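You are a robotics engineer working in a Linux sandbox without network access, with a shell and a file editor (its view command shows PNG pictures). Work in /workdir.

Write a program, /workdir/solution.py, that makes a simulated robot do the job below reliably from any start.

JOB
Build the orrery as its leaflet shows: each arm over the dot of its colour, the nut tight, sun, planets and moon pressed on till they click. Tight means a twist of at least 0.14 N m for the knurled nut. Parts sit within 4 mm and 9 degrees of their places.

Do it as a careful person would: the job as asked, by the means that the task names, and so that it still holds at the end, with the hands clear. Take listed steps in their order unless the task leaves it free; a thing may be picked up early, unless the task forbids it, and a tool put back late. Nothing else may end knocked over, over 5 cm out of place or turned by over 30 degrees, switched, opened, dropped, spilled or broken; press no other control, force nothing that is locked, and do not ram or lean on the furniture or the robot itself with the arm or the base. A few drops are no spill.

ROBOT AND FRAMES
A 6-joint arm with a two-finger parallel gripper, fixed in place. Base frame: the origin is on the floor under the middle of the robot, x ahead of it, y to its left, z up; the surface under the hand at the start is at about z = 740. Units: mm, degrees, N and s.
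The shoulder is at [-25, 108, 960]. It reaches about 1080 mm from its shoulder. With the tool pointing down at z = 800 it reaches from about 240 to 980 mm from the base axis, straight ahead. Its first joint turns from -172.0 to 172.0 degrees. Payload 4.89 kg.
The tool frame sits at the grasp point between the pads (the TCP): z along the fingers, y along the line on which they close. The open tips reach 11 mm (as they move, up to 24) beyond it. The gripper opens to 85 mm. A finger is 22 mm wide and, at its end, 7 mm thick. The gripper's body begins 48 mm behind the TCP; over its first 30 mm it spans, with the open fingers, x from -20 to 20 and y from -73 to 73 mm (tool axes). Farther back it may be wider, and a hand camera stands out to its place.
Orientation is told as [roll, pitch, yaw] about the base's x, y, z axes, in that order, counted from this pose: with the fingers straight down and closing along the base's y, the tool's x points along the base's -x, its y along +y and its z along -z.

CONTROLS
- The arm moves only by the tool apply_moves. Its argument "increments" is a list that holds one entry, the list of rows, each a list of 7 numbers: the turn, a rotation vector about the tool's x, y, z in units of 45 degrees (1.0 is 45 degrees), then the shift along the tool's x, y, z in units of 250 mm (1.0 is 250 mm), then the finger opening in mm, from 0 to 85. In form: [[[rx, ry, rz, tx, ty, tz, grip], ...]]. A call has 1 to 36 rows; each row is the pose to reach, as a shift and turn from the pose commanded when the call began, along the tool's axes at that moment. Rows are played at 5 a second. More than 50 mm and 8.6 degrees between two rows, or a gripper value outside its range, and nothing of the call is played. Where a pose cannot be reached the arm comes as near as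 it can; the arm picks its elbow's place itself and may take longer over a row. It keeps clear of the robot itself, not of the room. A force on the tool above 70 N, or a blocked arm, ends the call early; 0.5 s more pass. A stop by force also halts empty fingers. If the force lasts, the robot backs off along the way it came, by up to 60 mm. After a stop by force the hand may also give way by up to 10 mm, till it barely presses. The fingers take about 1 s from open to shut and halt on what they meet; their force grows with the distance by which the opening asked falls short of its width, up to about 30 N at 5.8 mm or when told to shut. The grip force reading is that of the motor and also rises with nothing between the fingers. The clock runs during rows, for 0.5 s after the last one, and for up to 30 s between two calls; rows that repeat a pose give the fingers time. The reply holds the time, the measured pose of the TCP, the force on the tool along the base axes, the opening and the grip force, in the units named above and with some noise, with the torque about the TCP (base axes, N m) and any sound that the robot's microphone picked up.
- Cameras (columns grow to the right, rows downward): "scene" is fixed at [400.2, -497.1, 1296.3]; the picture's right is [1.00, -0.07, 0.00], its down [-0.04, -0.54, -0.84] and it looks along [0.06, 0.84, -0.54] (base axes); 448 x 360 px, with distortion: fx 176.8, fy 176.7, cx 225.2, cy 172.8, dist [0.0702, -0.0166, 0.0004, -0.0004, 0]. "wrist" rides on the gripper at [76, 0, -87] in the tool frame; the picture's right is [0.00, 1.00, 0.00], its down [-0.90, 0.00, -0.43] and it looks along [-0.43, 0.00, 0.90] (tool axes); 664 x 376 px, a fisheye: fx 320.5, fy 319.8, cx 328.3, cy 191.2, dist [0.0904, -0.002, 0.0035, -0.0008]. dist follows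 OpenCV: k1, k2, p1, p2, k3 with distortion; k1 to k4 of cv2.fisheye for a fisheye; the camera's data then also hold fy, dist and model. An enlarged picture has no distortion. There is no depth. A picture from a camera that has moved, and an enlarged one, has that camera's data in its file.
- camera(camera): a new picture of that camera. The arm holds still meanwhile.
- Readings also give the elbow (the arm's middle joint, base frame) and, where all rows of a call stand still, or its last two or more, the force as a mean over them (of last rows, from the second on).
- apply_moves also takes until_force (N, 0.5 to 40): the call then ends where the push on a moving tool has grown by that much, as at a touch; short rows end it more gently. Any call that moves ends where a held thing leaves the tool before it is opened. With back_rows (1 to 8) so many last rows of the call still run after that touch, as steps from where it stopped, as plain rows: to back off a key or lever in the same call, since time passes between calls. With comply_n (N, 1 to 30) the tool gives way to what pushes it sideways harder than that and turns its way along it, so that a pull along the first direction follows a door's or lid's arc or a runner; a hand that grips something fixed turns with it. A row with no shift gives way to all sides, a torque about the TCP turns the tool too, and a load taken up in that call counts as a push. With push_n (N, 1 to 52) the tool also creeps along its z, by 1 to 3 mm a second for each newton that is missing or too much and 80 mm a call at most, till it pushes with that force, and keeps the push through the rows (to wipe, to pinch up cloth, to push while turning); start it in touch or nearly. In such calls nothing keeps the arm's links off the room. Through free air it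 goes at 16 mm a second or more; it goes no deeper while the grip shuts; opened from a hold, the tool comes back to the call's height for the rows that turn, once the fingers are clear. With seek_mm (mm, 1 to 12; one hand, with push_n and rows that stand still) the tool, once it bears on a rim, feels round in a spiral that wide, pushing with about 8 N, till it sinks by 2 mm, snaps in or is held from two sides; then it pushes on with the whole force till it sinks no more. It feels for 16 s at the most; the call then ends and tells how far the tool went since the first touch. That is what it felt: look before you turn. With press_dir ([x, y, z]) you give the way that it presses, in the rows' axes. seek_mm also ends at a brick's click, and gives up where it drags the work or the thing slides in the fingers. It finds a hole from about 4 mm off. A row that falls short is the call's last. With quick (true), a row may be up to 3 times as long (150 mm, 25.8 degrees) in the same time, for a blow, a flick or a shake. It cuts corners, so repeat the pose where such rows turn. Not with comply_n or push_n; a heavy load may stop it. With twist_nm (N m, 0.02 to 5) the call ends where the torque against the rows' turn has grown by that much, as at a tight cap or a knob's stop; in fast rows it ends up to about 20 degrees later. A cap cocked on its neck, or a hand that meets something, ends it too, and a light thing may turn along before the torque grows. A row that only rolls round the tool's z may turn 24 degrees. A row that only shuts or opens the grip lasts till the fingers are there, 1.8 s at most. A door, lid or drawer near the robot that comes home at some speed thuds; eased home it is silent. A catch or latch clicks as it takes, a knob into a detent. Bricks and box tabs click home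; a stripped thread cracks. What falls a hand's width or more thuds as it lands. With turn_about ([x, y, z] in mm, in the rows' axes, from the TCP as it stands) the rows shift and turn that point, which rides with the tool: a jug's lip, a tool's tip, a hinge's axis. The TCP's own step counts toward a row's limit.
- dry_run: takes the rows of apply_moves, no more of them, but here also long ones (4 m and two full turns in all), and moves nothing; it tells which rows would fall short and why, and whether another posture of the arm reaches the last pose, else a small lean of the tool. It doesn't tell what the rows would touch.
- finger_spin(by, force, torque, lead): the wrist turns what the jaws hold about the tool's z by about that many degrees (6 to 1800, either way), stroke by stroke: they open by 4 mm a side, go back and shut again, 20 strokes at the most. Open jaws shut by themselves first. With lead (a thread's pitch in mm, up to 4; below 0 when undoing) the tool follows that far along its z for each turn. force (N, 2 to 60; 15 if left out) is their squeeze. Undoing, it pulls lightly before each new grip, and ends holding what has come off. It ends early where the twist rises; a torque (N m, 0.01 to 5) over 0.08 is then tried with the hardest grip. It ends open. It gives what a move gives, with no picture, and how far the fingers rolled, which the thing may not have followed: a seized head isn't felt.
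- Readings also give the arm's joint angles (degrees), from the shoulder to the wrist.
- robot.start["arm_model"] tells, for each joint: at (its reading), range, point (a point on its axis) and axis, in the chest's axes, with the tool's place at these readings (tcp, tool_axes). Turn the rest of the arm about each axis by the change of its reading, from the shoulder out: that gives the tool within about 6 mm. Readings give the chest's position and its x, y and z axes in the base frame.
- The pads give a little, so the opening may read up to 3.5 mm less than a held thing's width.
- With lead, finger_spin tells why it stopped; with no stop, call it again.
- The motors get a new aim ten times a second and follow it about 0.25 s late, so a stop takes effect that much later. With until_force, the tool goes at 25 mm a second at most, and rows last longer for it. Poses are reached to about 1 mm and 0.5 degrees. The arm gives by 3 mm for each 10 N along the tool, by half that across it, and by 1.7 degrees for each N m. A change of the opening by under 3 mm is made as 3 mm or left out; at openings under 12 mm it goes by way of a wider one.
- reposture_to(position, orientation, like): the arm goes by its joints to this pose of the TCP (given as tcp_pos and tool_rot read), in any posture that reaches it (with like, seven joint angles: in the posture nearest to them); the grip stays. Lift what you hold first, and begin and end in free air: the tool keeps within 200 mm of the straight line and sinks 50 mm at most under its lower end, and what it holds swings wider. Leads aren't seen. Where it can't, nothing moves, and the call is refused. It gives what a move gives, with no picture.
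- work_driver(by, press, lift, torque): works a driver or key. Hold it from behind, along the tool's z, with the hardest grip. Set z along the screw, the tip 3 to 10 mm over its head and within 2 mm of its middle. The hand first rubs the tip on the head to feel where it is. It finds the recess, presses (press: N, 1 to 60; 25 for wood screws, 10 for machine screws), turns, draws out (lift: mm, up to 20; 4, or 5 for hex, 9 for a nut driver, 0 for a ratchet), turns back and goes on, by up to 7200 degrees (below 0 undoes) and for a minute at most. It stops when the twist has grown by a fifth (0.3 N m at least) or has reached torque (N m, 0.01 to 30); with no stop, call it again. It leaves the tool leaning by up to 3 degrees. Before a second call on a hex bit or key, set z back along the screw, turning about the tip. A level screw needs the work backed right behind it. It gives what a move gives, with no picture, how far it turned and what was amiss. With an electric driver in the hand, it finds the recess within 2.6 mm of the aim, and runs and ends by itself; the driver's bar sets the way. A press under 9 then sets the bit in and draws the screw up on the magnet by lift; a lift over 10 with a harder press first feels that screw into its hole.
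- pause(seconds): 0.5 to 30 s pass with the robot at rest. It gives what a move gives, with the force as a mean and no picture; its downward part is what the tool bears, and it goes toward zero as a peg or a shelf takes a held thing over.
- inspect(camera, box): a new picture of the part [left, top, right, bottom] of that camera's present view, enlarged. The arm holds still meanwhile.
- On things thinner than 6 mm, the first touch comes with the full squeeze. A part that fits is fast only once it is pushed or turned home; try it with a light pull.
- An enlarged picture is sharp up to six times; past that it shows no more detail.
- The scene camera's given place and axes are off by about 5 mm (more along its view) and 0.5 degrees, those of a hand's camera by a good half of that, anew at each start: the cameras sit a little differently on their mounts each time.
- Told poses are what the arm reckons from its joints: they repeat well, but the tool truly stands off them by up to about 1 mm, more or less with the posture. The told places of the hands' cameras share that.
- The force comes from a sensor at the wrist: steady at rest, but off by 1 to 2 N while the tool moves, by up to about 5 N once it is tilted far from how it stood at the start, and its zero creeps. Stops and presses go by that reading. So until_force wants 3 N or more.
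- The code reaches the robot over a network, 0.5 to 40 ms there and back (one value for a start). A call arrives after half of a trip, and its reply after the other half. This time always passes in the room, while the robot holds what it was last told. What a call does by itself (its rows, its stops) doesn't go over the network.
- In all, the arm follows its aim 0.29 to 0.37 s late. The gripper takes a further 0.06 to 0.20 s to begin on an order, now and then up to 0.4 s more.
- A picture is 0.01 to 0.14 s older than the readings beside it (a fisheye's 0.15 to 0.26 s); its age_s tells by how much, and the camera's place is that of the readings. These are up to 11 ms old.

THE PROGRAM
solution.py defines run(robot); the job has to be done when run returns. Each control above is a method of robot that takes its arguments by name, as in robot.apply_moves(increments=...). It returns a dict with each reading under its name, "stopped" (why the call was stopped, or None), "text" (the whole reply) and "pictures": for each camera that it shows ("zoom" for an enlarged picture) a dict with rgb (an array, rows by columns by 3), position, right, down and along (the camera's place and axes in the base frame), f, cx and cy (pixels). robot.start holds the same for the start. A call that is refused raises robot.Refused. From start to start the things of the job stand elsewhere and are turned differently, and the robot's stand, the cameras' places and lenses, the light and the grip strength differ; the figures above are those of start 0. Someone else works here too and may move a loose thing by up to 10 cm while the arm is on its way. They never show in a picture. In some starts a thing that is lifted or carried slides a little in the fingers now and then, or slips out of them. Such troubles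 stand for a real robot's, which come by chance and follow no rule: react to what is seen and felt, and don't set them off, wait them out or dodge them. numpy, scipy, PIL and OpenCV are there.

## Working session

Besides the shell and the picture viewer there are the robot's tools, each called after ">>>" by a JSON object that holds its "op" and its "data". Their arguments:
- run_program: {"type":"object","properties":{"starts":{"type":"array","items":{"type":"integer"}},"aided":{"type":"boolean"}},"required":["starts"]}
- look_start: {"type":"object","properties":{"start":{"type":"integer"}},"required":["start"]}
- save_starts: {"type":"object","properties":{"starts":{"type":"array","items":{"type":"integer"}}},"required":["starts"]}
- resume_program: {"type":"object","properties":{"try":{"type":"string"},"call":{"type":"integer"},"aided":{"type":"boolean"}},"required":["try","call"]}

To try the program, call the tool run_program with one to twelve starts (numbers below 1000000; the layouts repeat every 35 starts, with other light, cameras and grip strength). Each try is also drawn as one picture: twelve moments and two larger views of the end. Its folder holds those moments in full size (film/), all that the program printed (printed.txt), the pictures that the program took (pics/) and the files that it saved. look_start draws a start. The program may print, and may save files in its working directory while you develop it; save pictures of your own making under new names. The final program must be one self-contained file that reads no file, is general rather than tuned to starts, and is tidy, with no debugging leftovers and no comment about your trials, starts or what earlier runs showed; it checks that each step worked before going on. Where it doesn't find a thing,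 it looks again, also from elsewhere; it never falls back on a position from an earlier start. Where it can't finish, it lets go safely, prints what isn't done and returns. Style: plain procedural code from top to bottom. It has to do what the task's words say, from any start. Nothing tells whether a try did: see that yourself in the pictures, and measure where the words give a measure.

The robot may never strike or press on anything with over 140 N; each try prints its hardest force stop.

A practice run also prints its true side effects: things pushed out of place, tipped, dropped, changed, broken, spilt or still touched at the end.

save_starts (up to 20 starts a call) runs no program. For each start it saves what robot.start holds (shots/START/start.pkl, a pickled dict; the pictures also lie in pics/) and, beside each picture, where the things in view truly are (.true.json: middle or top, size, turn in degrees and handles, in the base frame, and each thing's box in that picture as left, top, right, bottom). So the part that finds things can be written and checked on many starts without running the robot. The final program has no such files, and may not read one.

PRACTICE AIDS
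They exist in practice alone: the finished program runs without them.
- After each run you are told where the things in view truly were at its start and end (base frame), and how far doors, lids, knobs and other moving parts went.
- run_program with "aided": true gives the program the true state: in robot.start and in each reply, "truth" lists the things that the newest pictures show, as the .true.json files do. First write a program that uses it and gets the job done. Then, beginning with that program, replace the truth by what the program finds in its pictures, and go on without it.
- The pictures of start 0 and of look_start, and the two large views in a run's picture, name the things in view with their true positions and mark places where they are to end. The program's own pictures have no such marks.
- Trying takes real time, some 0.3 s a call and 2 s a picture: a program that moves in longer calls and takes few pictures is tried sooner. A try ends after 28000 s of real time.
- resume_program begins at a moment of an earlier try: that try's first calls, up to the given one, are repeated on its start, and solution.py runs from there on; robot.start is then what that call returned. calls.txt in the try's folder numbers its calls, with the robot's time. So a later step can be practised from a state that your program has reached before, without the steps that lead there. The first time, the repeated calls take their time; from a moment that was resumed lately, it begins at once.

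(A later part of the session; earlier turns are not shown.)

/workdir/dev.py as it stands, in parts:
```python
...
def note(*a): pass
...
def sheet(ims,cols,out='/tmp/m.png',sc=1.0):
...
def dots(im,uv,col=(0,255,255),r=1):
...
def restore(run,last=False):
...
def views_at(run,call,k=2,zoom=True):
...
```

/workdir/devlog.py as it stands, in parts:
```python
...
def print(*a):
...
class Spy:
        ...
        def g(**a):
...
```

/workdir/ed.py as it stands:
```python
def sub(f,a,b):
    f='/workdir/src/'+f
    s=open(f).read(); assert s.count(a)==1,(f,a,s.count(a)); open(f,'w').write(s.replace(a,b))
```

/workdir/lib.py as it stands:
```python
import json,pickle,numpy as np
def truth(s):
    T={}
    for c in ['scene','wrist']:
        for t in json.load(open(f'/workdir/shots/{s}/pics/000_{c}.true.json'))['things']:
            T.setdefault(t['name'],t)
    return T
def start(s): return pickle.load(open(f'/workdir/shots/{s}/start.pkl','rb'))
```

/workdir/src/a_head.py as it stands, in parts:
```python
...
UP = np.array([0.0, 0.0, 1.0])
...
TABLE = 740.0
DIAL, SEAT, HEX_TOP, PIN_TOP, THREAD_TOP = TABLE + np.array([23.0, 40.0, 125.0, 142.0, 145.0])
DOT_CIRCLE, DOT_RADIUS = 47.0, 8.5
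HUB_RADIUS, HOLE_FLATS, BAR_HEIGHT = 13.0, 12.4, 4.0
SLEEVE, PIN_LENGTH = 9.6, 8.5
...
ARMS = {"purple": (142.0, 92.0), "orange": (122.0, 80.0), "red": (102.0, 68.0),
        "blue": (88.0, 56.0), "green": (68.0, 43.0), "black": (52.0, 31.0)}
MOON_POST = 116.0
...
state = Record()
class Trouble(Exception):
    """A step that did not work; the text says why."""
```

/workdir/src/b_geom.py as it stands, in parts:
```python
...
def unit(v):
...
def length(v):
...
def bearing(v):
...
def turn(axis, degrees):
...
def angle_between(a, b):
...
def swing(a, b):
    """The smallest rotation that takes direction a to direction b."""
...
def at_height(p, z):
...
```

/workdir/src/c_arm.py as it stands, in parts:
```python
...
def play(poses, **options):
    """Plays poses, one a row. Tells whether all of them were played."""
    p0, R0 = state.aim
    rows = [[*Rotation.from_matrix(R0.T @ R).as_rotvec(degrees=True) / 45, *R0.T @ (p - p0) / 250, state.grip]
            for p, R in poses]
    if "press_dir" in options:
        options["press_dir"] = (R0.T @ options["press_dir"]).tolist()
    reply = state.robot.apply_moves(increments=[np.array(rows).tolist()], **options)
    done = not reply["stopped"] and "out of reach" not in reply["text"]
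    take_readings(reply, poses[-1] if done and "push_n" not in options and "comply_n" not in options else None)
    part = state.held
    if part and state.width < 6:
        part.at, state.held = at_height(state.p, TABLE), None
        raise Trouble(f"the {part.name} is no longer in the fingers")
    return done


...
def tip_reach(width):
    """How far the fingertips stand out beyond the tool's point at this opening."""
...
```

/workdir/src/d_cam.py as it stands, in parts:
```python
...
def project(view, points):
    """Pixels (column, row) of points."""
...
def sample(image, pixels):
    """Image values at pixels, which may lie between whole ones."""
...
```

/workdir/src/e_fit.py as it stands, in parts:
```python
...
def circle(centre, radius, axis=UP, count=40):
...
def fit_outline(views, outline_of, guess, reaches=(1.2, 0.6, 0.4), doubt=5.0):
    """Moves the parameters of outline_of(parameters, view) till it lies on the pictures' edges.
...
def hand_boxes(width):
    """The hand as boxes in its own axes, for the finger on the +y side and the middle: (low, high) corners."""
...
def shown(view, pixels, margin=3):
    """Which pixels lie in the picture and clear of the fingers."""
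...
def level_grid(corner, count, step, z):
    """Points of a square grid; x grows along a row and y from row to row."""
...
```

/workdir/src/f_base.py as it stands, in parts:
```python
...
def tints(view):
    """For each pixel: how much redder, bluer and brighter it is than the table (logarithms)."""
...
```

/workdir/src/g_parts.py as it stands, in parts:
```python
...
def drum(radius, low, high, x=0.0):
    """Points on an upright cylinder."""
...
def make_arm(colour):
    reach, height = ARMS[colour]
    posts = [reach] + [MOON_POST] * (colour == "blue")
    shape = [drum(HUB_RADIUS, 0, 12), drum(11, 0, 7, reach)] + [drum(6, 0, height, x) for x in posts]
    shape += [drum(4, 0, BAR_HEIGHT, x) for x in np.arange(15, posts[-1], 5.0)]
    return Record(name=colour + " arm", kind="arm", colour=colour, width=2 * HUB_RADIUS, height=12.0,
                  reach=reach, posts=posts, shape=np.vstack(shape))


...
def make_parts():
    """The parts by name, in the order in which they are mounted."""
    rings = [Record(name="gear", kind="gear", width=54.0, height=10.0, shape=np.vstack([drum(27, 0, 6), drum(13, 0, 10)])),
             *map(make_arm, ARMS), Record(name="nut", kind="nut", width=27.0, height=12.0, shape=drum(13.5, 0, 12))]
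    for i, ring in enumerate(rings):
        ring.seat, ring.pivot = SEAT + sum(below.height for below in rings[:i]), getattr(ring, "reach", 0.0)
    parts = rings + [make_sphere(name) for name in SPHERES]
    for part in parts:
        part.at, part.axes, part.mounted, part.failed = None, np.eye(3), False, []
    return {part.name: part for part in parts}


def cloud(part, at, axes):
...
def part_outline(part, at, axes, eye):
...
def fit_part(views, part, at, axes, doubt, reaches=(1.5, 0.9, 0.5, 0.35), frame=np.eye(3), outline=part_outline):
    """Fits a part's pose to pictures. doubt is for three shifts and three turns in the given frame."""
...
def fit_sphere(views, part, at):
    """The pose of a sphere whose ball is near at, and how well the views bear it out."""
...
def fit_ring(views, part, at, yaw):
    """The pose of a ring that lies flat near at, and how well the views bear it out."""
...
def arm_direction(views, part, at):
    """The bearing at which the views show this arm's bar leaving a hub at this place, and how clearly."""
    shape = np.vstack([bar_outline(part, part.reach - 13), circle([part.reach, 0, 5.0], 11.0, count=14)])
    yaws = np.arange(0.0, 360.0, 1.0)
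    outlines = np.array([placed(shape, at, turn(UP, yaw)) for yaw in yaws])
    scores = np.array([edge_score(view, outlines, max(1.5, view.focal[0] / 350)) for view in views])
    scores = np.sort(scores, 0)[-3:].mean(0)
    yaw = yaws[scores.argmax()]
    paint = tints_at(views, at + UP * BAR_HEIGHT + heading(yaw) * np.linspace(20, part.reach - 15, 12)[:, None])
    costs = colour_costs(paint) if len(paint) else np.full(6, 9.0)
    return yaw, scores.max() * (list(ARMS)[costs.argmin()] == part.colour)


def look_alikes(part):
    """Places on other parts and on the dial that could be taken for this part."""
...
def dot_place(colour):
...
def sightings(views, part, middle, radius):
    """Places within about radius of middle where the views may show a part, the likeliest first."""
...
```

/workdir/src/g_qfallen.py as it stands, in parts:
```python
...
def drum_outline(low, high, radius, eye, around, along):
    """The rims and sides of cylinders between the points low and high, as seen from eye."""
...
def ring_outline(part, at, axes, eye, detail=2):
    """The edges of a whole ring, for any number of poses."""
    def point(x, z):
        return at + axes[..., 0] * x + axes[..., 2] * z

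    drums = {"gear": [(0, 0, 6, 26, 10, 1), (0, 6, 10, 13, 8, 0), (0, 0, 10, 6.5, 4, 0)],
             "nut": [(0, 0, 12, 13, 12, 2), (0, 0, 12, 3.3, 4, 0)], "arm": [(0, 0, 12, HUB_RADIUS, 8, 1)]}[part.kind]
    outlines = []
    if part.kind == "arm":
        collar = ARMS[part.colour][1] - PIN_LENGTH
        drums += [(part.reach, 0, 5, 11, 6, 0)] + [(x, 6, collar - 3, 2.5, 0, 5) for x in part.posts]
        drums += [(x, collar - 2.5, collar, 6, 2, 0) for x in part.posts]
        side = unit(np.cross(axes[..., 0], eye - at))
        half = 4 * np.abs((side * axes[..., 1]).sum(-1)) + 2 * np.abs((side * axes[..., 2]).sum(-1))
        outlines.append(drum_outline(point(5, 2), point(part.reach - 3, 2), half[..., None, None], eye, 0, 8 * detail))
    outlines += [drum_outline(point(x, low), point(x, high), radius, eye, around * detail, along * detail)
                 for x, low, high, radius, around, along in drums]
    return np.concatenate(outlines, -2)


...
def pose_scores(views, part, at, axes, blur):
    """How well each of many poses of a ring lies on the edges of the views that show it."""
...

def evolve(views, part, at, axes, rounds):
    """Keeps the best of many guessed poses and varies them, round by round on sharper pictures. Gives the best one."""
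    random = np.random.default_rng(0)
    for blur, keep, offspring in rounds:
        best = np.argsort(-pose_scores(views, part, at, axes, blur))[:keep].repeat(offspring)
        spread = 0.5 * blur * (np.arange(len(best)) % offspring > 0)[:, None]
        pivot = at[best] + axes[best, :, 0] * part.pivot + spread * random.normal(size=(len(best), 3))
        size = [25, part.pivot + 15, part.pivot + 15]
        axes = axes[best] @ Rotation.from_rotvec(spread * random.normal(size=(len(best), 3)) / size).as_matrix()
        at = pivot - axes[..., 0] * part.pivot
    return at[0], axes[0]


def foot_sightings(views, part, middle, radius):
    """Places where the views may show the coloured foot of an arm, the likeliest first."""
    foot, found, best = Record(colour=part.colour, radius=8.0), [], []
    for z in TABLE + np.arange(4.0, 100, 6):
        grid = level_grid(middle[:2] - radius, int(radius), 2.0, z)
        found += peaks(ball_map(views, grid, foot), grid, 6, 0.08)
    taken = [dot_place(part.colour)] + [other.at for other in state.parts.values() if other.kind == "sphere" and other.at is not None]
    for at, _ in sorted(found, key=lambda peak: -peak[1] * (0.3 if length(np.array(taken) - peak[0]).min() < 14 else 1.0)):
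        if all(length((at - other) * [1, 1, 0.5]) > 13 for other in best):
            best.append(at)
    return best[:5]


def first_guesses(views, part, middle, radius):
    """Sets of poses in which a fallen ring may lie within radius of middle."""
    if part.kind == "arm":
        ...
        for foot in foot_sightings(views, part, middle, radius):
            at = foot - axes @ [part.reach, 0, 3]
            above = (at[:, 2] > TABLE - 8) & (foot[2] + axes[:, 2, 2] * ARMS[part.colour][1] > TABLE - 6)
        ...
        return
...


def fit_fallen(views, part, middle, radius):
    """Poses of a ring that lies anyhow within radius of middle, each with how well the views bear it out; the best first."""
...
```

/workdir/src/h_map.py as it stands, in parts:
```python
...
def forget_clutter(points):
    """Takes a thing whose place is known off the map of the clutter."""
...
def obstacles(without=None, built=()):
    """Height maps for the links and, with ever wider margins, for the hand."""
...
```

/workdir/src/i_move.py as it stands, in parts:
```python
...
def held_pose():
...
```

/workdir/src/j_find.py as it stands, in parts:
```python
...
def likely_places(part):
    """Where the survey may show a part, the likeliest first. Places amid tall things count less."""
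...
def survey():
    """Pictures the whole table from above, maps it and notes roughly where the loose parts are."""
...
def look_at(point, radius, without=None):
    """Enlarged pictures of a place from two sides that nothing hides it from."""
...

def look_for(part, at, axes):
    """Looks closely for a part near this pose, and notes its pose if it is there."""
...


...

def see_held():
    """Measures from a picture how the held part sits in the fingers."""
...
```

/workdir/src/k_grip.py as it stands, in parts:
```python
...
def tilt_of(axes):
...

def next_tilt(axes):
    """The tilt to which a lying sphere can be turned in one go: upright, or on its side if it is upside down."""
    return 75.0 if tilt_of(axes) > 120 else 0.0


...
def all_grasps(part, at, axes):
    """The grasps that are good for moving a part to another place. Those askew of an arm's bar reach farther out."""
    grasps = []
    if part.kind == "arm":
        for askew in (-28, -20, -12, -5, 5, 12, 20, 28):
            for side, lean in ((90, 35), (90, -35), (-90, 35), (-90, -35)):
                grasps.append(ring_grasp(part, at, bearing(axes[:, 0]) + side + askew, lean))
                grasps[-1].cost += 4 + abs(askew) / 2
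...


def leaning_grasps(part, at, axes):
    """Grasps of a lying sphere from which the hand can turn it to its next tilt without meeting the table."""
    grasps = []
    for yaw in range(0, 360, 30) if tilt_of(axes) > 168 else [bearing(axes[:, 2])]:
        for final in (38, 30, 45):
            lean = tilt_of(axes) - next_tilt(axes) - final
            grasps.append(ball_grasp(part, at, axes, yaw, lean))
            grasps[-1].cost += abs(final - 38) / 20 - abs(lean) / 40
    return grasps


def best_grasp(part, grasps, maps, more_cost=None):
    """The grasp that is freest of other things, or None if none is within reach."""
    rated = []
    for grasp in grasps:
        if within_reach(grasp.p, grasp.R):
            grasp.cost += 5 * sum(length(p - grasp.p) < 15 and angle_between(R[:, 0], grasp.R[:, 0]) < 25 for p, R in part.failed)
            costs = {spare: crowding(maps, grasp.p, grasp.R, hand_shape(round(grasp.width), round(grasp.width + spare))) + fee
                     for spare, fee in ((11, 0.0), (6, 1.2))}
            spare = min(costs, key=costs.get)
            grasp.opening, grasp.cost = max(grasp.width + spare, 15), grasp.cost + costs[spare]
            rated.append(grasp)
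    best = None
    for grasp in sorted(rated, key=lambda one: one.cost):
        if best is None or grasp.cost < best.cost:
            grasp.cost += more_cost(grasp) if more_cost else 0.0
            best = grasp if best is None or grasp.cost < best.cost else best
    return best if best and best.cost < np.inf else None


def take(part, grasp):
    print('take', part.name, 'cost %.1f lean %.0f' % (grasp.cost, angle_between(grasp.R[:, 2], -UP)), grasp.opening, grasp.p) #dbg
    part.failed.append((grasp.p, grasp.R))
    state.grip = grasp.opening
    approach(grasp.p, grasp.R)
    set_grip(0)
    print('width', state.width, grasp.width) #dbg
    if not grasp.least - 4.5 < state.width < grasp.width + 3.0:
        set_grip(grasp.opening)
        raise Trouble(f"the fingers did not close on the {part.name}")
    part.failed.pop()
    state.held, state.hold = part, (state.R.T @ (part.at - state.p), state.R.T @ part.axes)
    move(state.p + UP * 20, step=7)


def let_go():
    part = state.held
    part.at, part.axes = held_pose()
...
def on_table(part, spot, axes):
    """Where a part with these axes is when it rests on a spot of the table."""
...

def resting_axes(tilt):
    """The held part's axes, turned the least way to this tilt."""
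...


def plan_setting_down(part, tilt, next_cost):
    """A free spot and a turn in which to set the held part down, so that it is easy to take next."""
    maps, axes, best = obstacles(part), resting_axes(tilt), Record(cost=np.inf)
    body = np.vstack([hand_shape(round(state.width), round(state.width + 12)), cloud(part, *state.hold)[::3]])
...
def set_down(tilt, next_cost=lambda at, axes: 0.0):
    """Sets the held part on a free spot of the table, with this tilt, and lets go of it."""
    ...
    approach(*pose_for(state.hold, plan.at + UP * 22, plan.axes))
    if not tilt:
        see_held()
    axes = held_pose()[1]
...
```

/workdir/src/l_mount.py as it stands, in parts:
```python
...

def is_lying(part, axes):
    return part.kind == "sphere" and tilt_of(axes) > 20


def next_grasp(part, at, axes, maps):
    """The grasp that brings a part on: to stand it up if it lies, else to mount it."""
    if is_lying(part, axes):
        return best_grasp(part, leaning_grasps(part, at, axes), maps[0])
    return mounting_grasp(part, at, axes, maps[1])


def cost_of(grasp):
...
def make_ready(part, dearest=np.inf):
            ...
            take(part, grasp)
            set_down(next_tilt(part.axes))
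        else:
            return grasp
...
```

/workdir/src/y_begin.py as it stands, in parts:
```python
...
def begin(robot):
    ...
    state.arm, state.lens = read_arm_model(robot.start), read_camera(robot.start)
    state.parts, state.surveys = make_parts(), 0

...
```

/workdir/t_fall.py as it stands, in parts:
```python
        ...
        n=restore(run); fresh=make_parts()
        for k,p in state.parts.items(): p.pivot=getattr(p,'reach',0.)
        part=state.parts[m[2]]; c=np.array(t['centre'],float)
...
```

View /tmp/m.png

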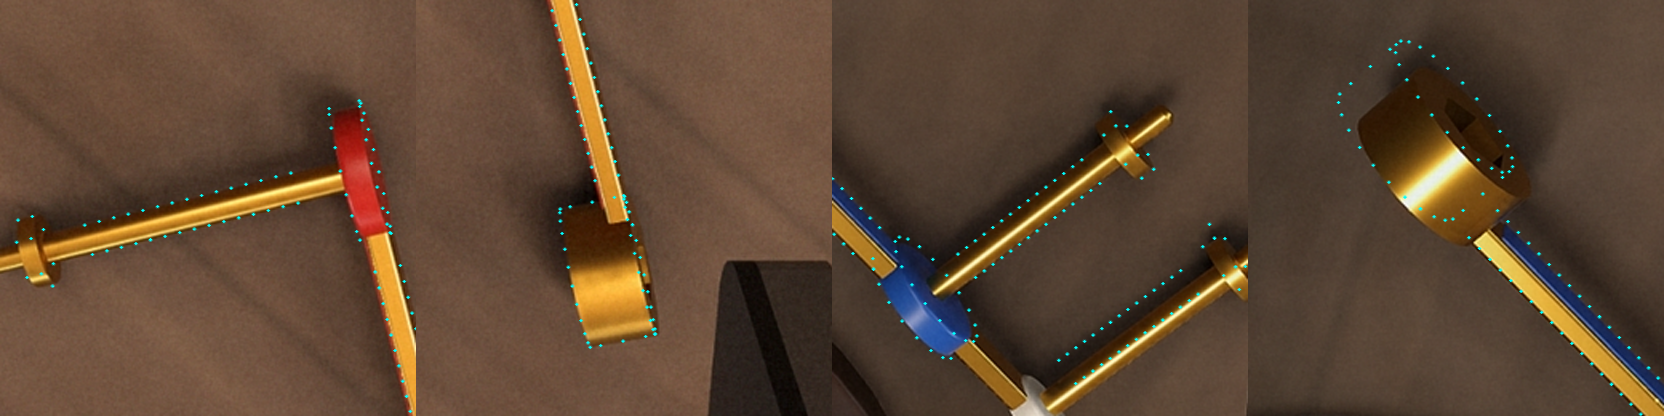

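```bash
cd /workdir && cat > t_x.py <<'E'
from dev import *
D={}
for n in (0,2,13):
    run=f'runs/022_start{n}'; restore(run,True); name=None
    for l in open(run+'/log.txt'):
        m=re.match(r'\d+ mount plan ([a-z ]+) ',l)
        if m: name=m[1]
        m=re.match(r'\d+ see pin ([\d.]+) \[(.*)\]',l)
        if m and float(m[1])>.6 and name not in('sun','nut'):
            col='blue' if name=='moon' else name.split()[0]
            D.setdefault(name,[]).append(np.array(m[2].split(),float)@turn(UP,state.base[2]+state.dots[col]))
for k,v in D.items(): print(k,np.array(v).round(1).tolist())
E
python t_x.py
```

```text
black planet [[0.0, -2.8, -1.6], [-0.1, -3.4, 0.2], [0.1, -0.7, -0.1], [-0.9, -5.4, -1.5]]
green planet [[-0.3, -0.2, -1.2], [-0.2, -0.1, -0.1], [0.9, -0.9, -2.1]]
moon [[0.9, -0.1, -1.4], [0.2, 2.2, 0.2], [-0.1, 0.5, -1.6]]
blue planet [[-2.8, 0.2, -3.7], [-2.9, 1.4, -2.4], [-3.2, 0.6, -4.0]]
red planet [[-1.4, 0.3, 2.0], [-1.7, 0.1, 3.1], [-1.8, -0.8, 0.2]]
orange planet [[0.1, -0.1, -1.4], [0.2, 1.2, -0.4], [-0.2, 0.1, -2.5]]
purple planet [[-0.2, -2.7, 0.0], [-0.3, -1.8, 1.4], [0.8, -0.5, -2.2]]
```

```bash
cd /workdir && cat > t_x.py <<'E'
from dev import *
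for run,call,name,c in (('1',123,'red arm',[690,574,750]),('5',143,'blue arm',[595,506,750]),('22',149,'blue arm',[263,657,756]),('22',169,'green arm',[458,598,765]),('1',181,'black arm',[748,217,769]),('4',146,'green arm',[695,287,785]),('4',83,'purple arm',[548,173,786]),('5',103,'orange arm',[441,380,780]),('5',122,'red arm',[462,511,774])):
    run='runs/023_start'+run; restore(run); part=state.parts[name]; part.pivot=part.reach
    if name=='blue arm': part.reach=part.pivot=85.; part.posts=[85.,116.]
    V=views_at(run,call); at,axes,q=fit_fallen(V,part,np.array(c,float),110)[0]
    def ol(x,v):
        A=Rotation.from_rotvec(x[3:6],degrees=True).as_matrix()@axes; P=lambda a,z: at+x[:3]+A[:,0]*a+A[:,2]*z
        reach,fr,f0,f1,pr,ch,ct=x[6:]
        side=unit(np.cross(A[:,0],v.eye-at)); half=4*abs(side@A[:,1])+2*abs(side@A[:,2])
        return np.vstack([drum_outline(P(0,0),P(0,12),13,v.eye,30,4),drum_outline(P(5,2),P(reach-3,2),half,v.eye,0,16),drum_outline(P(reach,f0),P(reach,f1),fr,v.eye,30,0),drum_outline(P(reach,6),P(reach,ch-3),pr,v.eye,0,12),drum_outline(P(reach,ch-ct),P(reach,ch),6,v.eye,20,0)])
    h=ARMS[part.colour][1]
    x,q2=max((fit_outline(V,ol,[0]*6+[part.reach+dr,10,0,4.5,2,h-8.5+dz,2.5],(2,1.5,1,.6,.4)) for dz in (-3,0,2) for dr in (0,-2,2)),key=lambda f:f[1])
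    print(name,h,round(q,2),round(q2,2),x[6:])
E
python t_x.py
```

```text
red arm 68.0 0.58 0.87 [102.14  10.44  -0.2    4.26   1.56  59.5    3.05]
blue arm 56.0 0.52 0.72 [84.45 10.16 -0.27  4.28  0.   47.26  3.05]
blue arm 56.0 0.58 0.82 [84.2  10.59 -0.24  4.18  2.15 47.36  3.08]
green arm 43.0 0.53 0.67 [68.13 10.49 -0.72  3.31  2.41 35.17  3.27]
black arm 31.0 0.76 0.76 [52.13 10.36 -0.56  3.64  2.41 20.3   0.18]
green arm 43.0 0.67 0.84 [67.99 10.42 -0.01  3.9   2.43 35.37  0.  ]
purple arm 92.0 0.57 0.81 [142.43  10.44   3.96   3.96   2.36  83.72   0.  ]
orange arm 80.0 0.62 0.77 [122.31  10.47   3.44   3.46   2.44  71.12   0.02]
red arm 68.0 0.64 0.82 [102.24  10.39   3.93   3.93   2.45  59.61   2.92]
```

```bash
cd /workdir && python - <<'E'
from ed import sub
sub('a_head.py','"blue": (88.0, 56.0)','"blue": (84.5, 56.0)')
sub('a_head.py','HUB_RADIUS, HOLE_FLATS, BAR_HEIGHT = 13.0, 12.4, 4.0','HUB_RADIUS, HOLE_FLATS, BAR_HEIGHT, FOOT_RADIUS = 13.0, 12.4, 4.0, 10.5')
sub('g_parts.py','drum(11, 0, 7, reach)','drum(FOOT_RADIUS, 0, BAR_HEIGHT, reach)')
sub('g_parts.py','circle([part.reach, 0, 5.0], 11.0, count=14)','circle([part.reach, 0, BAR_HEIGHT], FOOT_RADIUS, count=14)')
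sub('g_qfallen.py','(part.reach, 0, 5, 11, 6, 0)] + [(x, 6, collar - 3, 2.5, 0, 5)','(part.reach, 0, BAR_HEIGHT, FOOT_RADIUS, 6, 0)] + [(x, 6, collar - 3, 2.3, 0, 5)')
sub('g_qfallen.py','collar - 2.5, collar, 6','collar - 3, collar, 6')
sub('g_qfallen.py','[part.reach, 0, 3]','[part.reach, 0, 2]')
s=open('t_fall.py').read()
s=s.replace("for k,p in state.parts.items(): p.pivot=getattr(p,'reach',0.)","for k,p in state.parts.items(): fresh[k].at,fresh[k].axes=p.at,p.axes\n        state.parts=fresh")
open('t_fall.py','w').write(s)
E
(python t_fall.py close 1 4 17 > /tmp/a.txt 2>&1 & python t_fall.py close 22 5 > /tmp/b.txt 2>&1; wait); cat /tmp/a.txt /tmp/b.txt; echo; (python t_fall.py wide 1 4 17 > /tmp/a.txt 2>&1 & python t_fall.py wide 22 5 > /tmp/b.txt 2>&1; wait); cat /tmp/a.txt /tmp/b.txt
```

```text
1 red arm true tilt 95 fit 94 err [ 1. -0. -1.] q [0.81 0.38 0.3 ] 6s
1 blue arm true tilt 144 fit 144 err [ 0. -0.  0.] q [0.54 0.32 0.3 ] 9s
1 black arm true tilt 22 fit 22 err [ 0. -0. -1.] q [0.71 0.36 0.31] 7s
1 nut true tilt 90 fit 91 err [ 26.   4. -12.] q [0.47 0.47 0.44] 3s
4 green arm true tilt 0 fit 0 err [-0.  1. -1.] q [0.75 0.35 0.32] 7s
4 black arm true tilt 0 fit 6 err [1. 1. 2.] q [0.38 0.32 0.22] 7s
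17 black arm true tilt 0 fit 5 err [ 1. -0.  1.] q [0.45 0.32 0.27] 7s
17 nut true tilt 180 fit 3 err [ 0.  1. -1.] q [0.63 0.3  0.3 ] 3s
22 blue arm true tilt 79 fit 79 err [ 1.  0. -0.] q [0.62 0.3  0.3 ] 9s
22 green arm true tilt 140 fit 119 err [ -4. -29.   1.] q [0.31 0.29 0.29] 8s
22 nut true tilt 180 fit 4 err [ 1.  0. -2.] q [0.6  0.3  0.26] 3s
5 blue arm true tilt 94 fit 94 err [-1.  1. -1.] q [0.64 0.34 0.34] 8s
5 black arm true tilt 0 fit 84 err [-38.  53. -29.] q [0.5  0.39 0.31] 6s
5 nut true tilt 90 fit 90 err [-1. -1. -2.] q [0.66 0.34 0.3 ] 3s

1 red arm true tilt 95 fit 94 err [ 2.  0. -3.] q [0.73 0.35 0.35] 7s
1 blue arm true tilt 144 fit 144 err [ 0.  0. -1.] q [0.66 0.32 0.31] 9s
1 black arm true tilt 22 fit 23 err [ 0. -0. -2.] q [0.69 0.39 0.33] 7s
1 nut true tilt 90 fit 1 err [ -8. -65. -31.] q [0.77 0.55 0.53] 5s
4 green arm true tilt 0 fit 0 err [-0.  1. -3.] q [0.82 0.43 0.35] 6s
4 black arm true tilt 0 fit 65 err [ 4. 32. 70.] q [0.41 0.23 0.22] 6s
17 black arm true tilt 0 fit 144 err [ 183. -231.   72.] q [0.53 0.3  0.25] 6s
17 nut true tilt 180 fit 3 err [-68.  96.  -1.] q [0.74 0.71 0.71] 5s
22 blue arm true tilt 79 fit 79 err [ 1.  0. -1.] q [0.68 0.33 0.32] 9s
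22 green arm true tilt 140 fit 125 err [189. -39.  -8.] q [0.43 0.4  0.38] 6s
22 nut true tilt 180 fit 2 err [ 1.  0. -2.] q [0.85 0.49 0.47] 5s
5 blue arm true tilt 94 fit 95 err [-0.  0. -0.] q [0.56 0.34 0.3 ] 9s
5 black arm true tilt 0 fit 25 err [-4.  3. -6.] q [0.43 0.31 0.29] 7s
5 nut true tilt 90 fit 7 err [-130.   67.   15.] q [0.56 0.56 0.47] 5s
```

```bash
cd /workdir && cat > t_x.py <<'E'
from dev import *
run='runs/023_start22'; restore(run); fresh=make_parts()
for k,p in state.parts.items(): fresh[k].at,fresh[k].axes=p.at,p.axes
state.parts=fresh; part=fresh['green arm']; V=views_at(run,169); mid=np.array([466,592,765.])
print(np.array(foot_sightings(V,part,mid,84)), dot_place('green'))
rounds = [(4.0, 100, 20), (2.8, 70, 20), (2.0, 40, 20), (1.4, 30, 20), (1.0, 20, 20), (0.7, 10, 20), (0.7, 1, 1)]
for at,axes in list(first_guesses(V,part,mid,84))[:3]:
  for rr in (rounds,[(3.0,300,10)]+rounds[1:],[(2.0,300,10),(2.0,100,20)]+rounds[2:]):
    a,A=evolve(V,part,at,axes,rr); f=fit_part(V,part,a,A,[3,3,3,5,5,5],outline=ring_outline)
    print(len(at),a+A[:,0]*68,'%.0f %.0f'%(tilt_of(A),bearing(A[:,0])),[pose_scores(V,part,a[None],A[None],b)[0].round(2) for b in (4,2,.7)],f[2].round(2))
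E
python t_x.py
```

```text
[[476. 594. 798.]
 [534. 612. 744.]
 [476. 602. 822.]
 [454. 592. 834.]
 [470. 614. 834.]] [520.04 608.7  763.  ]
17820 [471.93 587.86 796.71] 117 87 [np.float64(0.67), np.float64(0.54), np.float64(0.37)] 0.31
17820 [474.35 594.78 803.3 ] 138 9 [np.float64(0.48), np.float64(0.46), np.float64(0.41)] 0.62
17820 [475.02 594.2  802.37] 139 9 [np.float64(0.48), np.float64(0.47), np.float64(0.41)] 0.64
6930 [527.26 617.02 742.07] 90 17 [np.float64(0.36), np.float64(0.33), np.float64(0.26)] 0.25
6930 [530.92 608.5  744.79] 17 -45 [np.float64(0.33), np.float64(0.32), np.float64(0.25)] 0.21
6930 [530.56 608.97 745.1 ] 18 -45 [np.float64(0.32), np.float64(0.32), np.float64(0.25)] 0.21
17820 [467.35 602.23 816.68] 111 87 [np.float64(0.6), np.float64(0.46), np.float64(0.33)] 0.2
17820 [468.81 601.59 821.71] 118 85 [np.float64(0.54), np.float64(0.45), np.float64(0.31)] 0.3
17820 [470.68 601.17 819.15] 115 72 [np.float64(0.52), np.float64(0.42), np.float64(0.28)] 0.22
```

```bash
cd /workdir && python - <<'E'
s=open('src/g_qfallen.py').read()
a=s.index('def evolve('); b=s.index('def foot_sightings')
s=s[:a]+'''def evolve(views, part, at, axes):
    """Varies guessed poses and keeps the best, round by round on sharper pictures. Gives the best of all."""
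    for blur in (2.5, 2.0, 1.4, 1.0, 0.7):
        parents = np.arange(len(at)).repeat(25)
        spread = 0.6 * blur * (np.arange(len(parents)) % 25 > 0)[:, None] * state.random.normal(size=(len(parents), 6))
        pivot = at[parents] + axes[parents, :, 0] * part.pivot + spread[:, :3]
        axes = axes[parents] @ Rotation.from_rotvec(spread[:, 3:] / [20, part.pivot + 15, part.pivot + 15]).as_matrix()
        at = pivot - axes[..., 0] * part.pivot
        best = np.argsort(-pose_scores(views, part, at, axes, blur))[:20]
        at, axes = at[best], axes[best]
    return at[0], axes[0]


'''+s[b:]
a=s.index('def first_guesses(')
s=s[:a]+'''def arm_guesses(views, part, middle, radius):
    """All ways in which an arm may lie with its foot where one is seen."""
    axes = Rotation.from_euler("xyz", np.mgrid[-180:180:20, -40:41:8, 0:360:4].reshape(3, -1).T, degrees=True).as_matrix()
    for foot in foot_sightings(views, part, middle, radius):
        at = foot - axes @ [part.reach, 0, 2]
        above = (at[:, 2] > TABLE - 8) & (foot[2] + axes[:, 2, 2] * ARMS[part.colour][1] > TABLE - 6)
        yield at[above], axes[above]


def wheel_guesses(views, part, middle, radius):
    """The gear or nut flat, aslant or on edge, on the table, a board or the dial, wherever the table is not bare."""
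    places = level_grid(middle[:2] - radius, int(radius / 2), 4.0, 0).reshape(-1, 3)
    places = places[length(look_alikes(part) - places[:, None, :2]).min(1) > 11]
    for tilt, yaws in ((0, [0]), (25, range(0, 360, 90)), (90, range(0, 180, 30))):
        for level in (TABLE, TABLE + 11, DIAL):
            centres = places + UP * (level + part.width / 2 * np.sin(np.radians(tilt)) + part.height / 2 * np.cos(np.radians(tilt)))
            seen = [(shown(view, pixels), length(sample(tints(view), pixels)[:, :2]) < 0.07)
                    for view in views for pixels in [project(view, centres)]]
            centres = centres[sum(visible & bare for visible, bare in seen) < 0.3 * sum(visible for visible, _ in seen)]
            for axes in (turn(heading(yaw), tilt) for yaw in yaws):
                yield centres - axes[:, 2] * part.height / 2, np.tile(axes, (len(centres), 1, 1))


def fit_fallen(views, part, middle, radius):
    """Poses of a ring that lies anyhow within radius of middle, each with how well the views bear it out; the best first."""
    guesses = list((arm_guesses if part.kind == "arm" else wheel_guesses)(views, part, middle, radius))
    if not sum(len(at) for at, _ in guesses):
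        return []
    at, axes = (np.concatenate(values) for values in zip(*guesses))
    scores, pivots, fits = pose_scores(views, part, at, axes, 2.5), at + axes[..., 0] * part.pivot, []
    while len(fits) < 14 and scores.max() > 0:
        alike = (length(at - at[scores.argmax()]) < 18 + part.pivot / 5) & (length(pivots - pivots[scores.argmax()]) < 18 + part.pivot / 5)
        best = np.argsort(-scores * alike)[:20]
        scores[alike] = 0
        pose = evolve(views, part, at[best], axes[best])
        seeing = [view for view in views if shown(view, project(view, pose[0]))] or views
        fits.append(fit_part(seeing, part, *pose, [3, 3, 3, 5, 5, 5], outline=ring_outline))
    return sorted(fits, key=lambda fit: -fit[2])


'''
open('src/g_qfallen.py','w').write(s)
from ed import sub
sub('y_begin.py','state.parts, state.surveys = make_parts(), 0','state.parts, state.surveys, state.random = make_parts(), 0, np.random.default_rng(0)')
E
(python t_fall.py close 1 4 17 > /tmp/a.txt 2>&1 & python t_fall.py close 22 5 > /tmp/b.txt 2>&1; wait); cat /tmp/a.txt /tmp/b.txt; echo; (python t_fall.py wide 1 4 17 > /tmp/a.txt 2>&1 & python t_fall.py wide 22 5 > /tmp/b.txt 2>&1; wait); cat /tmp/a.txt /tmp/b.txt
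```

```text
1 red arm true tilt 95 fit 94 err [ 1. -0. -1.] q [0.81 0.37 0.33] 10s
1 blue arm true tilt 144 fit 144 err [ 0. -0.  0.] q [0.53 0.4  0.38] 16s
1 black arm true tilt 22 fit 22 err [ 0. -0. -1.] q [0.7  0.38 0.32] 11s
1 nut true tilt 90 fit 87 err [13.  0. -1.] q [0.48 0.48 0.47] 5s
4 green arm true tilt 0 fit 0 err [-0.  1. -1.] q [0.75 0.36 0.35] 11s
4 black arm true tilt 0 fit 4 err [1. 1. 0.] q [0.47 0.34 0.23] 12s
17 black arm true tilt 0 fit 1 err [-0.  0. -1.] q [0.5  0.29 0.25] 12s
17 nut true tilt 180 fit 3 err [ 0.  1. -1.] q [0.65 0.36 0.3 ] 5s
22 blue arm true tilt 79 fit 79 err [ 1.  0. -0.] q [0.63 0.36 0.33] 16s
22 green arm true tilt 140 fit 139 err [1. 0. 0.] q [0.63 0.45 0.38] 12s
22 nut true tilt 180 fit 4 err [ 1. -0. -2.] q [0.59 0.31 0.29] 4s
5 blue arm true tilt 94 fit 94 err [-1.  1. -1.] q [0.67 0.3  0.29] 15s
5 black arm true tilt 0 fit 87 err [  2.  76. -35.] q [0.46 0.45 0.41] 10s
5 nut true tilt 90 fit 92 err [ 6.  0. -5.] q [0.36 0.29 0.28] 3s

1 red arm true tilt 95 fit 94 err [ 2.  0. -3.] q [0.73 0.4  0.32] 12s
1 blue arm true tilt 144 fit 144 err [ 0.  0. -1.] q [0.64 0.4  0.4 ] 15s
1 black arm true tilt 22 fit 22 err [ 0. -0. -2.] q [0.68 0.43 0.42] 13s
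1 nut true tilt 90 fit 1 err [ -8. -65. -31.] q [0.76 0.65 0.49] 6s
4 green arm true tilt 0 fit 0 err [-0.  1. -3.] q [0.83 0.45 0.4 ] 13s
4 black arm true tilt 0 fit 42 err [23. 37. 71.] q [0.29 0.27 0.27] 13s
17 black arm true tilt 0 fit 144 err [ 221. -252.   42.] q [0.35 0.29 0.27] 12s
17 nut true tilt 180 fit 1 err [-0.  0. -1.] q [0.73 0.71 0.67] 7s
22 blue arm true tilt 79 fit 79 err [ 1.  0. -0.] q [0.67 0.66 0.42] 16s
22 green arm true tilt 140 fit 122 err [ 0.  7. -6.] q [0.4  0.39 0.38] 12s
22 nut true tilt 180 fit 3 err [ 1.  0. -2.] q [0.83 0.51 0.46] 7s
5 blue arm true tilt 94 fit 94 err [-1.  1. -1.] q [0.6  0.37 0.37] 16s
5 black arm true tilt 0 fit 27 err [-41. -37. -25.] q [0.45 0.44 0.44] 13s
5 nut true tilt 90 fit 93 err [-126.  -65.   10.] q [0.57 0.56 0.53] 6s
```

```bash
cd /workdir && python - <<'E'
from ed import sub
sub('g_qfallen.py','''        alike = (length(at - at[scores.argmax()]) < 18 + part.pivot / 5) & (length(pivots - pivots[scores.argmax()]) < 18 + part.pivot / 5)
''','''        alike = np.maximum(length(at - at[scores.argmax()]), length(pivots - pivots[scores.argmax()])) < 9 + 0.3 * part.pivot
''')
sub('g_parts.py','part.at, part.axes, part.mounted, part.failed = None, np.eye(3), False, []','part.at, part.axes, part.mounted, part.fell, part.failed = None, np.eye(3), False, False, []')
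sub('c_arm.py','part.at, state.held = at_height(state.p, TABLE), None','part.at, part.fell, state.held = at_height(state.p, TABLE), True, None')
s=open('src/j_find.py').read()
a=s.index('def look_for('); b=s.index('def see_held')
s=s[:a]+'''def close_fits(views, part, middle, radius):
    """Poses of a part that close views bear out."""
    for sighting in sightings(views, part, middle, radius)[:2]:
        fit = fit_sphere(views, part, sighting.at) if part.kind == "sphere" else fit_ring(views, part, sighting.at, sighting.yaw)
        note(part.name, views, lambda v: part_outline(part, fit[0], fit[1], v.eye), fit[2], fit[0], angle_between(fit[1][:, 2], UP)) #dbg
        if fit[2] > 0.58:
            yield fit[:2]
    for at, axes, quality in fit_fallen(views, part, middle, radius)[:1]:
        note('fallen ' + part.name, views, lambda v: ring_outline(part, at, axes, v.eye), quality, at, tilt_of(axes)) #dbg
        if quality > 0.5:
            yield (at, axes) if is_lying(part, axes) else fit_ring(views, part, at, bearing(axes[:, 0]))[:2]


def look_for(part, at, axes):
    """Looks closely for a part near this pose, and notes its pose if it is there."""
    out = part.reach / 2 if part.kind == "arm" else 0.0
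    middle, radius = at + axes[:, 0] * out, 50 + 0.8 * out
    views = look_at(at_height(middle, max(middle[2], TABLE) + 6), radius, part)
    for part.at, part.axes in close_fits(views, part, middle, radius) if views else []:
        forget_clutter(cloud(part, part.at, part.axes))
        return True
    note(part.name + ' not there', views, None, at) #dbg
    return False


def follow_up(part, found, views, middle, radius):
    """Looks closely at sightings of a part, then where the views may show it fallen. Tells whether it is found."""
    return (any(look_for(part, one.at, turn(UP, one.yaw)) for one in found)
            or any(look_for(part, at, axes) for at, axes, _ in fit_fallen(views, part, middle, radius)[:3]))


def locate(part):
    """Finds a loose part: where it was last seen, round about there, or anywhere on the table."""
    if part.at is not None:
        last = part.at
        if look_for(part, last, part.axes):
            return
        part.at, last = None, at_height(last, TABLE + 10)
        radius = 170 + 0.5 * getattr(part, "reach", 0)
        views = look_at(last, radius)
        if views and follow_up(part, sightings(views, part, last, radius)[:2], views, last, radius):
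            return
    if not part.fell and follow_up(part, likely_places(part)[:2], [], state.base, 580):
        return
    survey()
    part.at, part.fell = None, True
    if not follow_up(part, likely_places(part)[:4], state.survey, state.base, 580):
        raise Trouble(f"the {part.name} is not to be seen")


'''+s[b:]
open('src/j_find.py','w').write(s)
sub('g_qfallen.py','''    guesses = list((arm_guesses''','''    if part.kind == "sphere" or not part.fell:
        return []
    guesses = list((arm_guesses''')
sub('g_qfallen.py','''"""Poses of a ring that lies anyhow within''','''"""Poses of a ring that may have fallen within''')
# grasps
sub('k_grip.py','''def next_tilt(axes):
    """The tilt to which a lying sphere can be turned in one go: upright, or on its side if it is upside down."""
    return 75.0 if tilt_of(axes) > 120 else 0.0
''','''def is_lying(part, axes):
    return tilt_of(axes) > (20 if part.kind == "sphere" else 7)


def tilted(part, axes, R, tilt):
    """The axes of a part in a tool with orientation R, turned the least way to this tilt. An arm's bar comes level."""
    if part.kind == "arm":
        axes = swing(axes[:, 0], at_height(axes[:, 0], 0)) @ axes
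    hinge = np.cross(axes[:, 2], UP) if tilt_of(axes) < 160 else -R[:, 1]
    return turn(hinge, tilt_of(axes) - tilt) @ axes
''')
sub('l_mount.py','''def is_lying(part, axes):
    return part.kind == "sphere" and tilt_of(axes) > 20


''','')
sub('k_grip.py','''    grasps = []
    if part.kind == "arm":
        for askew''','''    grasps = []
    if part.kind != "sphere" and is_lying(part, axes):
        return grasps
    if part.kind == "arm":
        for askew''')
sub('k_grip.py','''    """Grasps of a lying sphere from which the hand can turn it to its next tilt without meeting the table."""
    grasps = []
''','''    """Grasps of a lying sphere from which the hand can turn it upright, or on its side if it is upside down."""
    grasps, tilt = [], 75.0 if tilt_of(axes) > 120 else 0.0
''')
sub('k_grip.py','''            lean = tilt_of(axes) - next_tilt(axes) - final
''','''            lean = tilt_of(axes) - tilt - final
''')
sub('k_grip.py','''            grasps[-1].cost += abs(final - 38) / 20 - abs(lean) / 40
    return grasps
''','''            grasps[-1].cost += abs(final - 38) / 20 - abs(lean) / 40
            grasps[-1].tilt = tilt
    return grasps


def handles(part, at, axes):
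    """Where a ring can be pinched: the line or spot between the pads, the width there and the way of closing."""
    drums = [(0, 0, 6 if part.kind == "gear" else 12, part.width)]
    if part.kind == "arm":
        collar = ARMS[part.colour][1] - PIN_LENGTH
        drums += [(x, collar - 3, collar, 12.0) for x in part.posts]
    for x, low, high, width in drums:
        core = at + np.linspace([x, 0, low], [x, 0, high], 7) @ axes.T
        yield from ((core, width, closing) for closing in heading(np.arange(0, 360, 15)) @ axes.T)
        if high - low > 10:
            yield from ((core[[3]], high - low, closing) for closing in (axes[:, 2], -axes[:, 2]))


def righting_grasps(part, at, axes):
    """Grasps of a fallen ring, each with the least tilt at which the hand can leave it on the table.

    From a small tilt it falls flat by itself; else it is laid on its side for the next grasp.
    """
    points, grasps = cloud(part, at, axes), []
    tilts = (0, 12, 24, 95) if part.kind == "arm" else (0, 15, 30, 45, 90)
    for core, width, closing in handles(part, at, axes):
        boxes = np.array(hand_boxes(width + 1.5) + hand_boxes(width + 12))
        for lean in (0, 15, -15, 30, -30, 45, -45) if abs(closing[2]) < 0.45 else ():
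            ahead = turn(closing, lean) @ unit(closing * closing[2] - UP)
            R = np.c_[np.cross(closing, ahead), closing, ahead]
            ups = [(tilt, UP @ tilted(part, axes, R, tilt) @ axes.T) for tilt in tilts]
            ups = [(tilt, up) for tilt, up in ups if -ahead @ up > 0.67 and abs(closing @ up) < 0.4]
            for aside, deep in [(aside, deep) for aside in (0, 4, -4, 7.5, -7.5, 11, -11) for deep in (8, 5.5, 3.3, 1)] if ups else ():
                p = core.mean(0) + R @ [aside, 0, deep - tip_reach(width)]
                x, _, z = ((core - p) @ R).T
                cover = np.mean((np.abs(x) < 8.8) & (z < tip_reach(width) - 2.2))
                tips = p + np.array([[a, b * (width / 2 + 9), tip_reach(width)] for a in (11, -11) for b in (1, -1)]) @ R.T
                clear = [tilt for tilt, up in ups if (tips @ up).min() > (points @ up).min() + 1]
                if cover > 0.4 and clear and tips[:, 2].min() > TABLE + 1:
                    local = (points - p) @ R
                    local[:, 1] = np.abs(local[:, 1])
                    if not np.all((local[:, None] > boxes[:, 0] - [0.5, 0, 0]) & (local[:, None] < boxes[:, 1] + 0.5), -1).any():
                        cost = clear[0] / 10 + abs(lean) / 40 + 2 * (1 - cover) + abs(aside) / 12 + abs(deep - 8) / 8 + 3 * abs(closing[2])
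                        grasps.append(Record(p=p, R=R, width=width, least=width, tilt=clear[0], cost=cost))
    return grasps
''')
s=open('src/k_grip.py').read()
a=s.index('def resting_axes'); b=s.index('def plan_setting_down')
s=s[:a]+s[b:]
s=s.replace('resting_axes(tilt), Record','tilted(part, held_pose()[1], state.R, tilt), Record').replace('''    if not tilt:
        see_held()''','''    if part.kind == "sphere" and not tilt:
        see_held()''')
open('src/k_grip.py','w').write(s)
sub('l_mount.py','best_grasp(part, leaning_grasps(part, at, axes), maps[0])','best_grasp(part, (leaning_grasps if part.kind == "sphere" else righting_grasps)(part, at, axes), maps[0])')
sub('l_mount.py','''            set_down(next_tilt(part.axes))
''','''            set_down(grasp.tilt, lambda at, axes: cost_of(next_grasp(part, at, axes, maps)) if grasp.tilt > 60 else 0.0)
''')
E
cat > t_right.py <<'E'
from dev import *
for run,call,name,c in (('1',123,'red arm',[690,574,750]),('1',142,'blue arm',[767,325,776]),('1',181,'black arm',[748,217,769]),('5',143,'blue arm',[595,506,750]),('22',149,'blue arm',[263,657,756]),('22',169,'green arm',[458,598,765]),('5',204,'nut',[787,393,754]),('1',202,'nut',[774,277,776])):
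    run='runs/023_start'+run; restore(run,True); ck=state.parts; restore(run); fresh=make_parts()
    for k,p in ck.items(): fresh[k].at,fresh[k].axes,fresh[k].mounted=p.at,p.axes,p.mounted
    state.parts=fresh; part=fresh[name]; part.fell=True
    V=views_at(run,call); at,axes,q=fit_fallen(V,part,np.array(c,float),50+part.pivot*.4)[0]; part.at,part.axes=at,axes
    t=time.time(); G=righting_grasps(part,at,axes); t1=time.time()-t; g=best_grasp(part,G,obstacles(part))
    print(name,'%.2f tilt %.0f'%(q,tilt_of(axes)),at,len(G),'%.1fs %.1fs'%(t1,time.time()-t),g and ('cost %.1f'%g.cost,g.width,g.tilt,'lean %.0f'%angle_between(g.R[:,2],-UP),g.R[:,1]@axes))
for name in list(ARMS):
    part=fresh[name+' arm']; axes=turn([1,0,0],180-np.degrees(np.arccos(7/(ARMS[name][1]-10)))); at=on_table(part,[600,0],axes)
    G=sorted(righting_grasps(part,at,axes),key=lambda g:g.cost)
    print(name,'%.0f'%tilt_of(axes),len(G),[(round(g.cost,1),g.width,g.tilt,round(angle_between(g.R[:,2],-UP))) for g in G[:12:4]])
E
python t_right.py 2>&1 | sed 's/np.float64//g'
```

```text
red arm 0.82 tilt 94 [647.58 615.35 752.86] 144 0.4s 0.6s ('cost 9.7', 12, 95, 'lean 4', array([ 0., -0.,  1.]))
blue arm 0.48 tilt 144 [709.12 344.64 780.05] 112 0.4s 0.5s ('cost 28.6', 12.0, 95, 'lean 19', array([-0.97,  0.26, -0.  ]))
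black arm 0.71 tilt 22 [750.58 245.45 762.56] 2578 2.0s 5.0s ('cost 0.0', 12.0, 0, 'lean 0', array([-0., -1., -0.]))
blue arm 0.66 tilt 94 [548.37 465.3  753.77] 178 0.6s 0.9s ('cost 3.7', 12.0, 12, 'lean 45', array([-1.,  0.,  0.]))
blue arm 0.62 tilt 79 [244.47 715.93 751.85] 666 1.0s 1.8s ('cost 5.9', 12.0, 0, 'lean 47', array([-0.97, -0.26,  0.  ]))
green arm 0.47 tilt 141 [475.18 657.69 833.25] 78 0.2s 0.3s ('cost 31.6', 12.0, 95, 'lean 28', array([1., 0., 0.]))
nut 0.45 tilt 39 [783.1  392.95 746.6 ] 336 0.2s 0.5s ('cost 10.3', 27.0, 30, 'lean 1', array([-0., -1., -0.]))
nut 0.52 tilt 71 [798.1  271.29 753.19] 460 0.2s 0.7s ('cost 77.9', 27.0, 15, 'lean 16', array([-0.5 ,  0.87, -0.  ]))
purple 95 182 [((3.5), 12.0, 12, 45), ((9.8), 12, 95, 5), ((10.1), 12, 95, 5)]
orange 96 186 [((3.5), 12.0, 12, 45), ((9.8), 12, 95, 6), ((10.1), 12.0, 95, 0)]
red 97 190 [((3.5), 12.0, 12, 45), ((9.8), 12.0, 95, 0), ((10.1), 12.0, 95, 0)]
blue 99 246 [((3.3), 12.0, 12, 45), ((3.5), 12.0, 12, 45), ((4.1), 12.0, 24, 30)]
green 102 198 [((3.3), 12.0, 12, 45), ((9.8), 12.0, 95, 0), ((10.1), 12, 95, 12)]
black 109 170 [((4.4), 12.0, 24, 45), ((9.8), 12.0, 95, 0), ((10.1), 12.0, 95, 0)]
```

```bash
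cd /workdir && cat > t_x.py <<'E'
from dev import *
ims=[]
for run,call,name,c,yaw in (('5',204,'nut',[787,393,753.5],68),('1',202,'nut',[774,277,776.5],-111)):
    run='runs/023_start'+run; restore(run); fresh=make_parts(); state.parts=fresh; part=fresh[name]; part.fell=True
    V=views_at(run,call); c=np.array(c,float)
    axes=turn(heading(yaw),90); at=c-axes[:,2]*6
    for tag,(a,A) in (('true',(at,axes)),('evolved',evolve(V,part,at[None],axes[None]))):
        f=fit_part(V,part,a,A,[3,3,3,5,5,5],outline=ring_outline)
        print(tag,f[0]+f[1][:,2]*6-c,round(f[2],2),[pose_scores(V,part,f[0][None],f[1][None],b)[0].round(2) for b in (2.5,1.4,.7)])
        if tag=='true':
          for v in V:
            o=ring_outline(part,f[0],f[1],v.eye); u=project(v,c).astype(int); h=150
            ims.append(dots(v.rgb.copy(),project(v,o[o[:,6]>0,:3]),r=1.5)[u[1]-h:u[1]+h,u[0]-h:u[0]+h])
    for f in fit_fallen(V,part,c,50)[:5]: print(' ',f[0]+f[1][:,2]*6-c,'%.0f'%tilt_of(f[1]),round(f[2],2),[pose_scores(V,part,f[0][None],f[1][None],b)[0].round(2) for b in (2.5,1.4,.7)])
sheet(ims,4)
E
python t_x.py | sed 's/np.float64//g'
```

```text
true [-0.66 -0.71 -1.15] 0.67 [(0.23), (0.26), (0.26)]
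evolved [-0.4  -0.51 -1.51] 0.65 [(0.23), (0.26), (0.27)]
  [3.27 1.81 2.41] 114 0.38 [(0.37), (0.32), (0.28)]
  [-0.58  2.23  7.71] 111 0.36 [(0.34), (0.29), (0.24)]
  [ 7.8   3.12 -4.73] 9 0.34 [(0.3), (0.27), (0.23)]
  [-0.36 -9.05  4.26] 91 0.33 [(0.33), (0.29), (0.25)]
  [5.68 0.68 5.45] 97 0.33 [(0.34), (0.29), (0.23)]
true [ 0.91  0.05 -0.82] 0.69 [(0.24), (0.28), (0.32)]
evolved [ 0.92  0.06 -0.83] 0.67 [(0.24), (0.28), (0.32)]
  [13.15 -0.04 -1.8 ] 88 0.48 [(0.51), (0.44), (0.36)]
  [ 26.26  -0.9  -18.07] 71 0.48 [(0.47), (0.42), (0.36)]
  [13.19 -0.83 -5.84] 90 0.47 [(0.49), (0.43), (0.34)]
  [ 26.89   3.31 -16.93] 91 0.47 [(0.45), (0.39), (0.32)]
  [22.67 -1.39  2.63] 89 0.46 [(0.4), (0.38), (0.34)]
```

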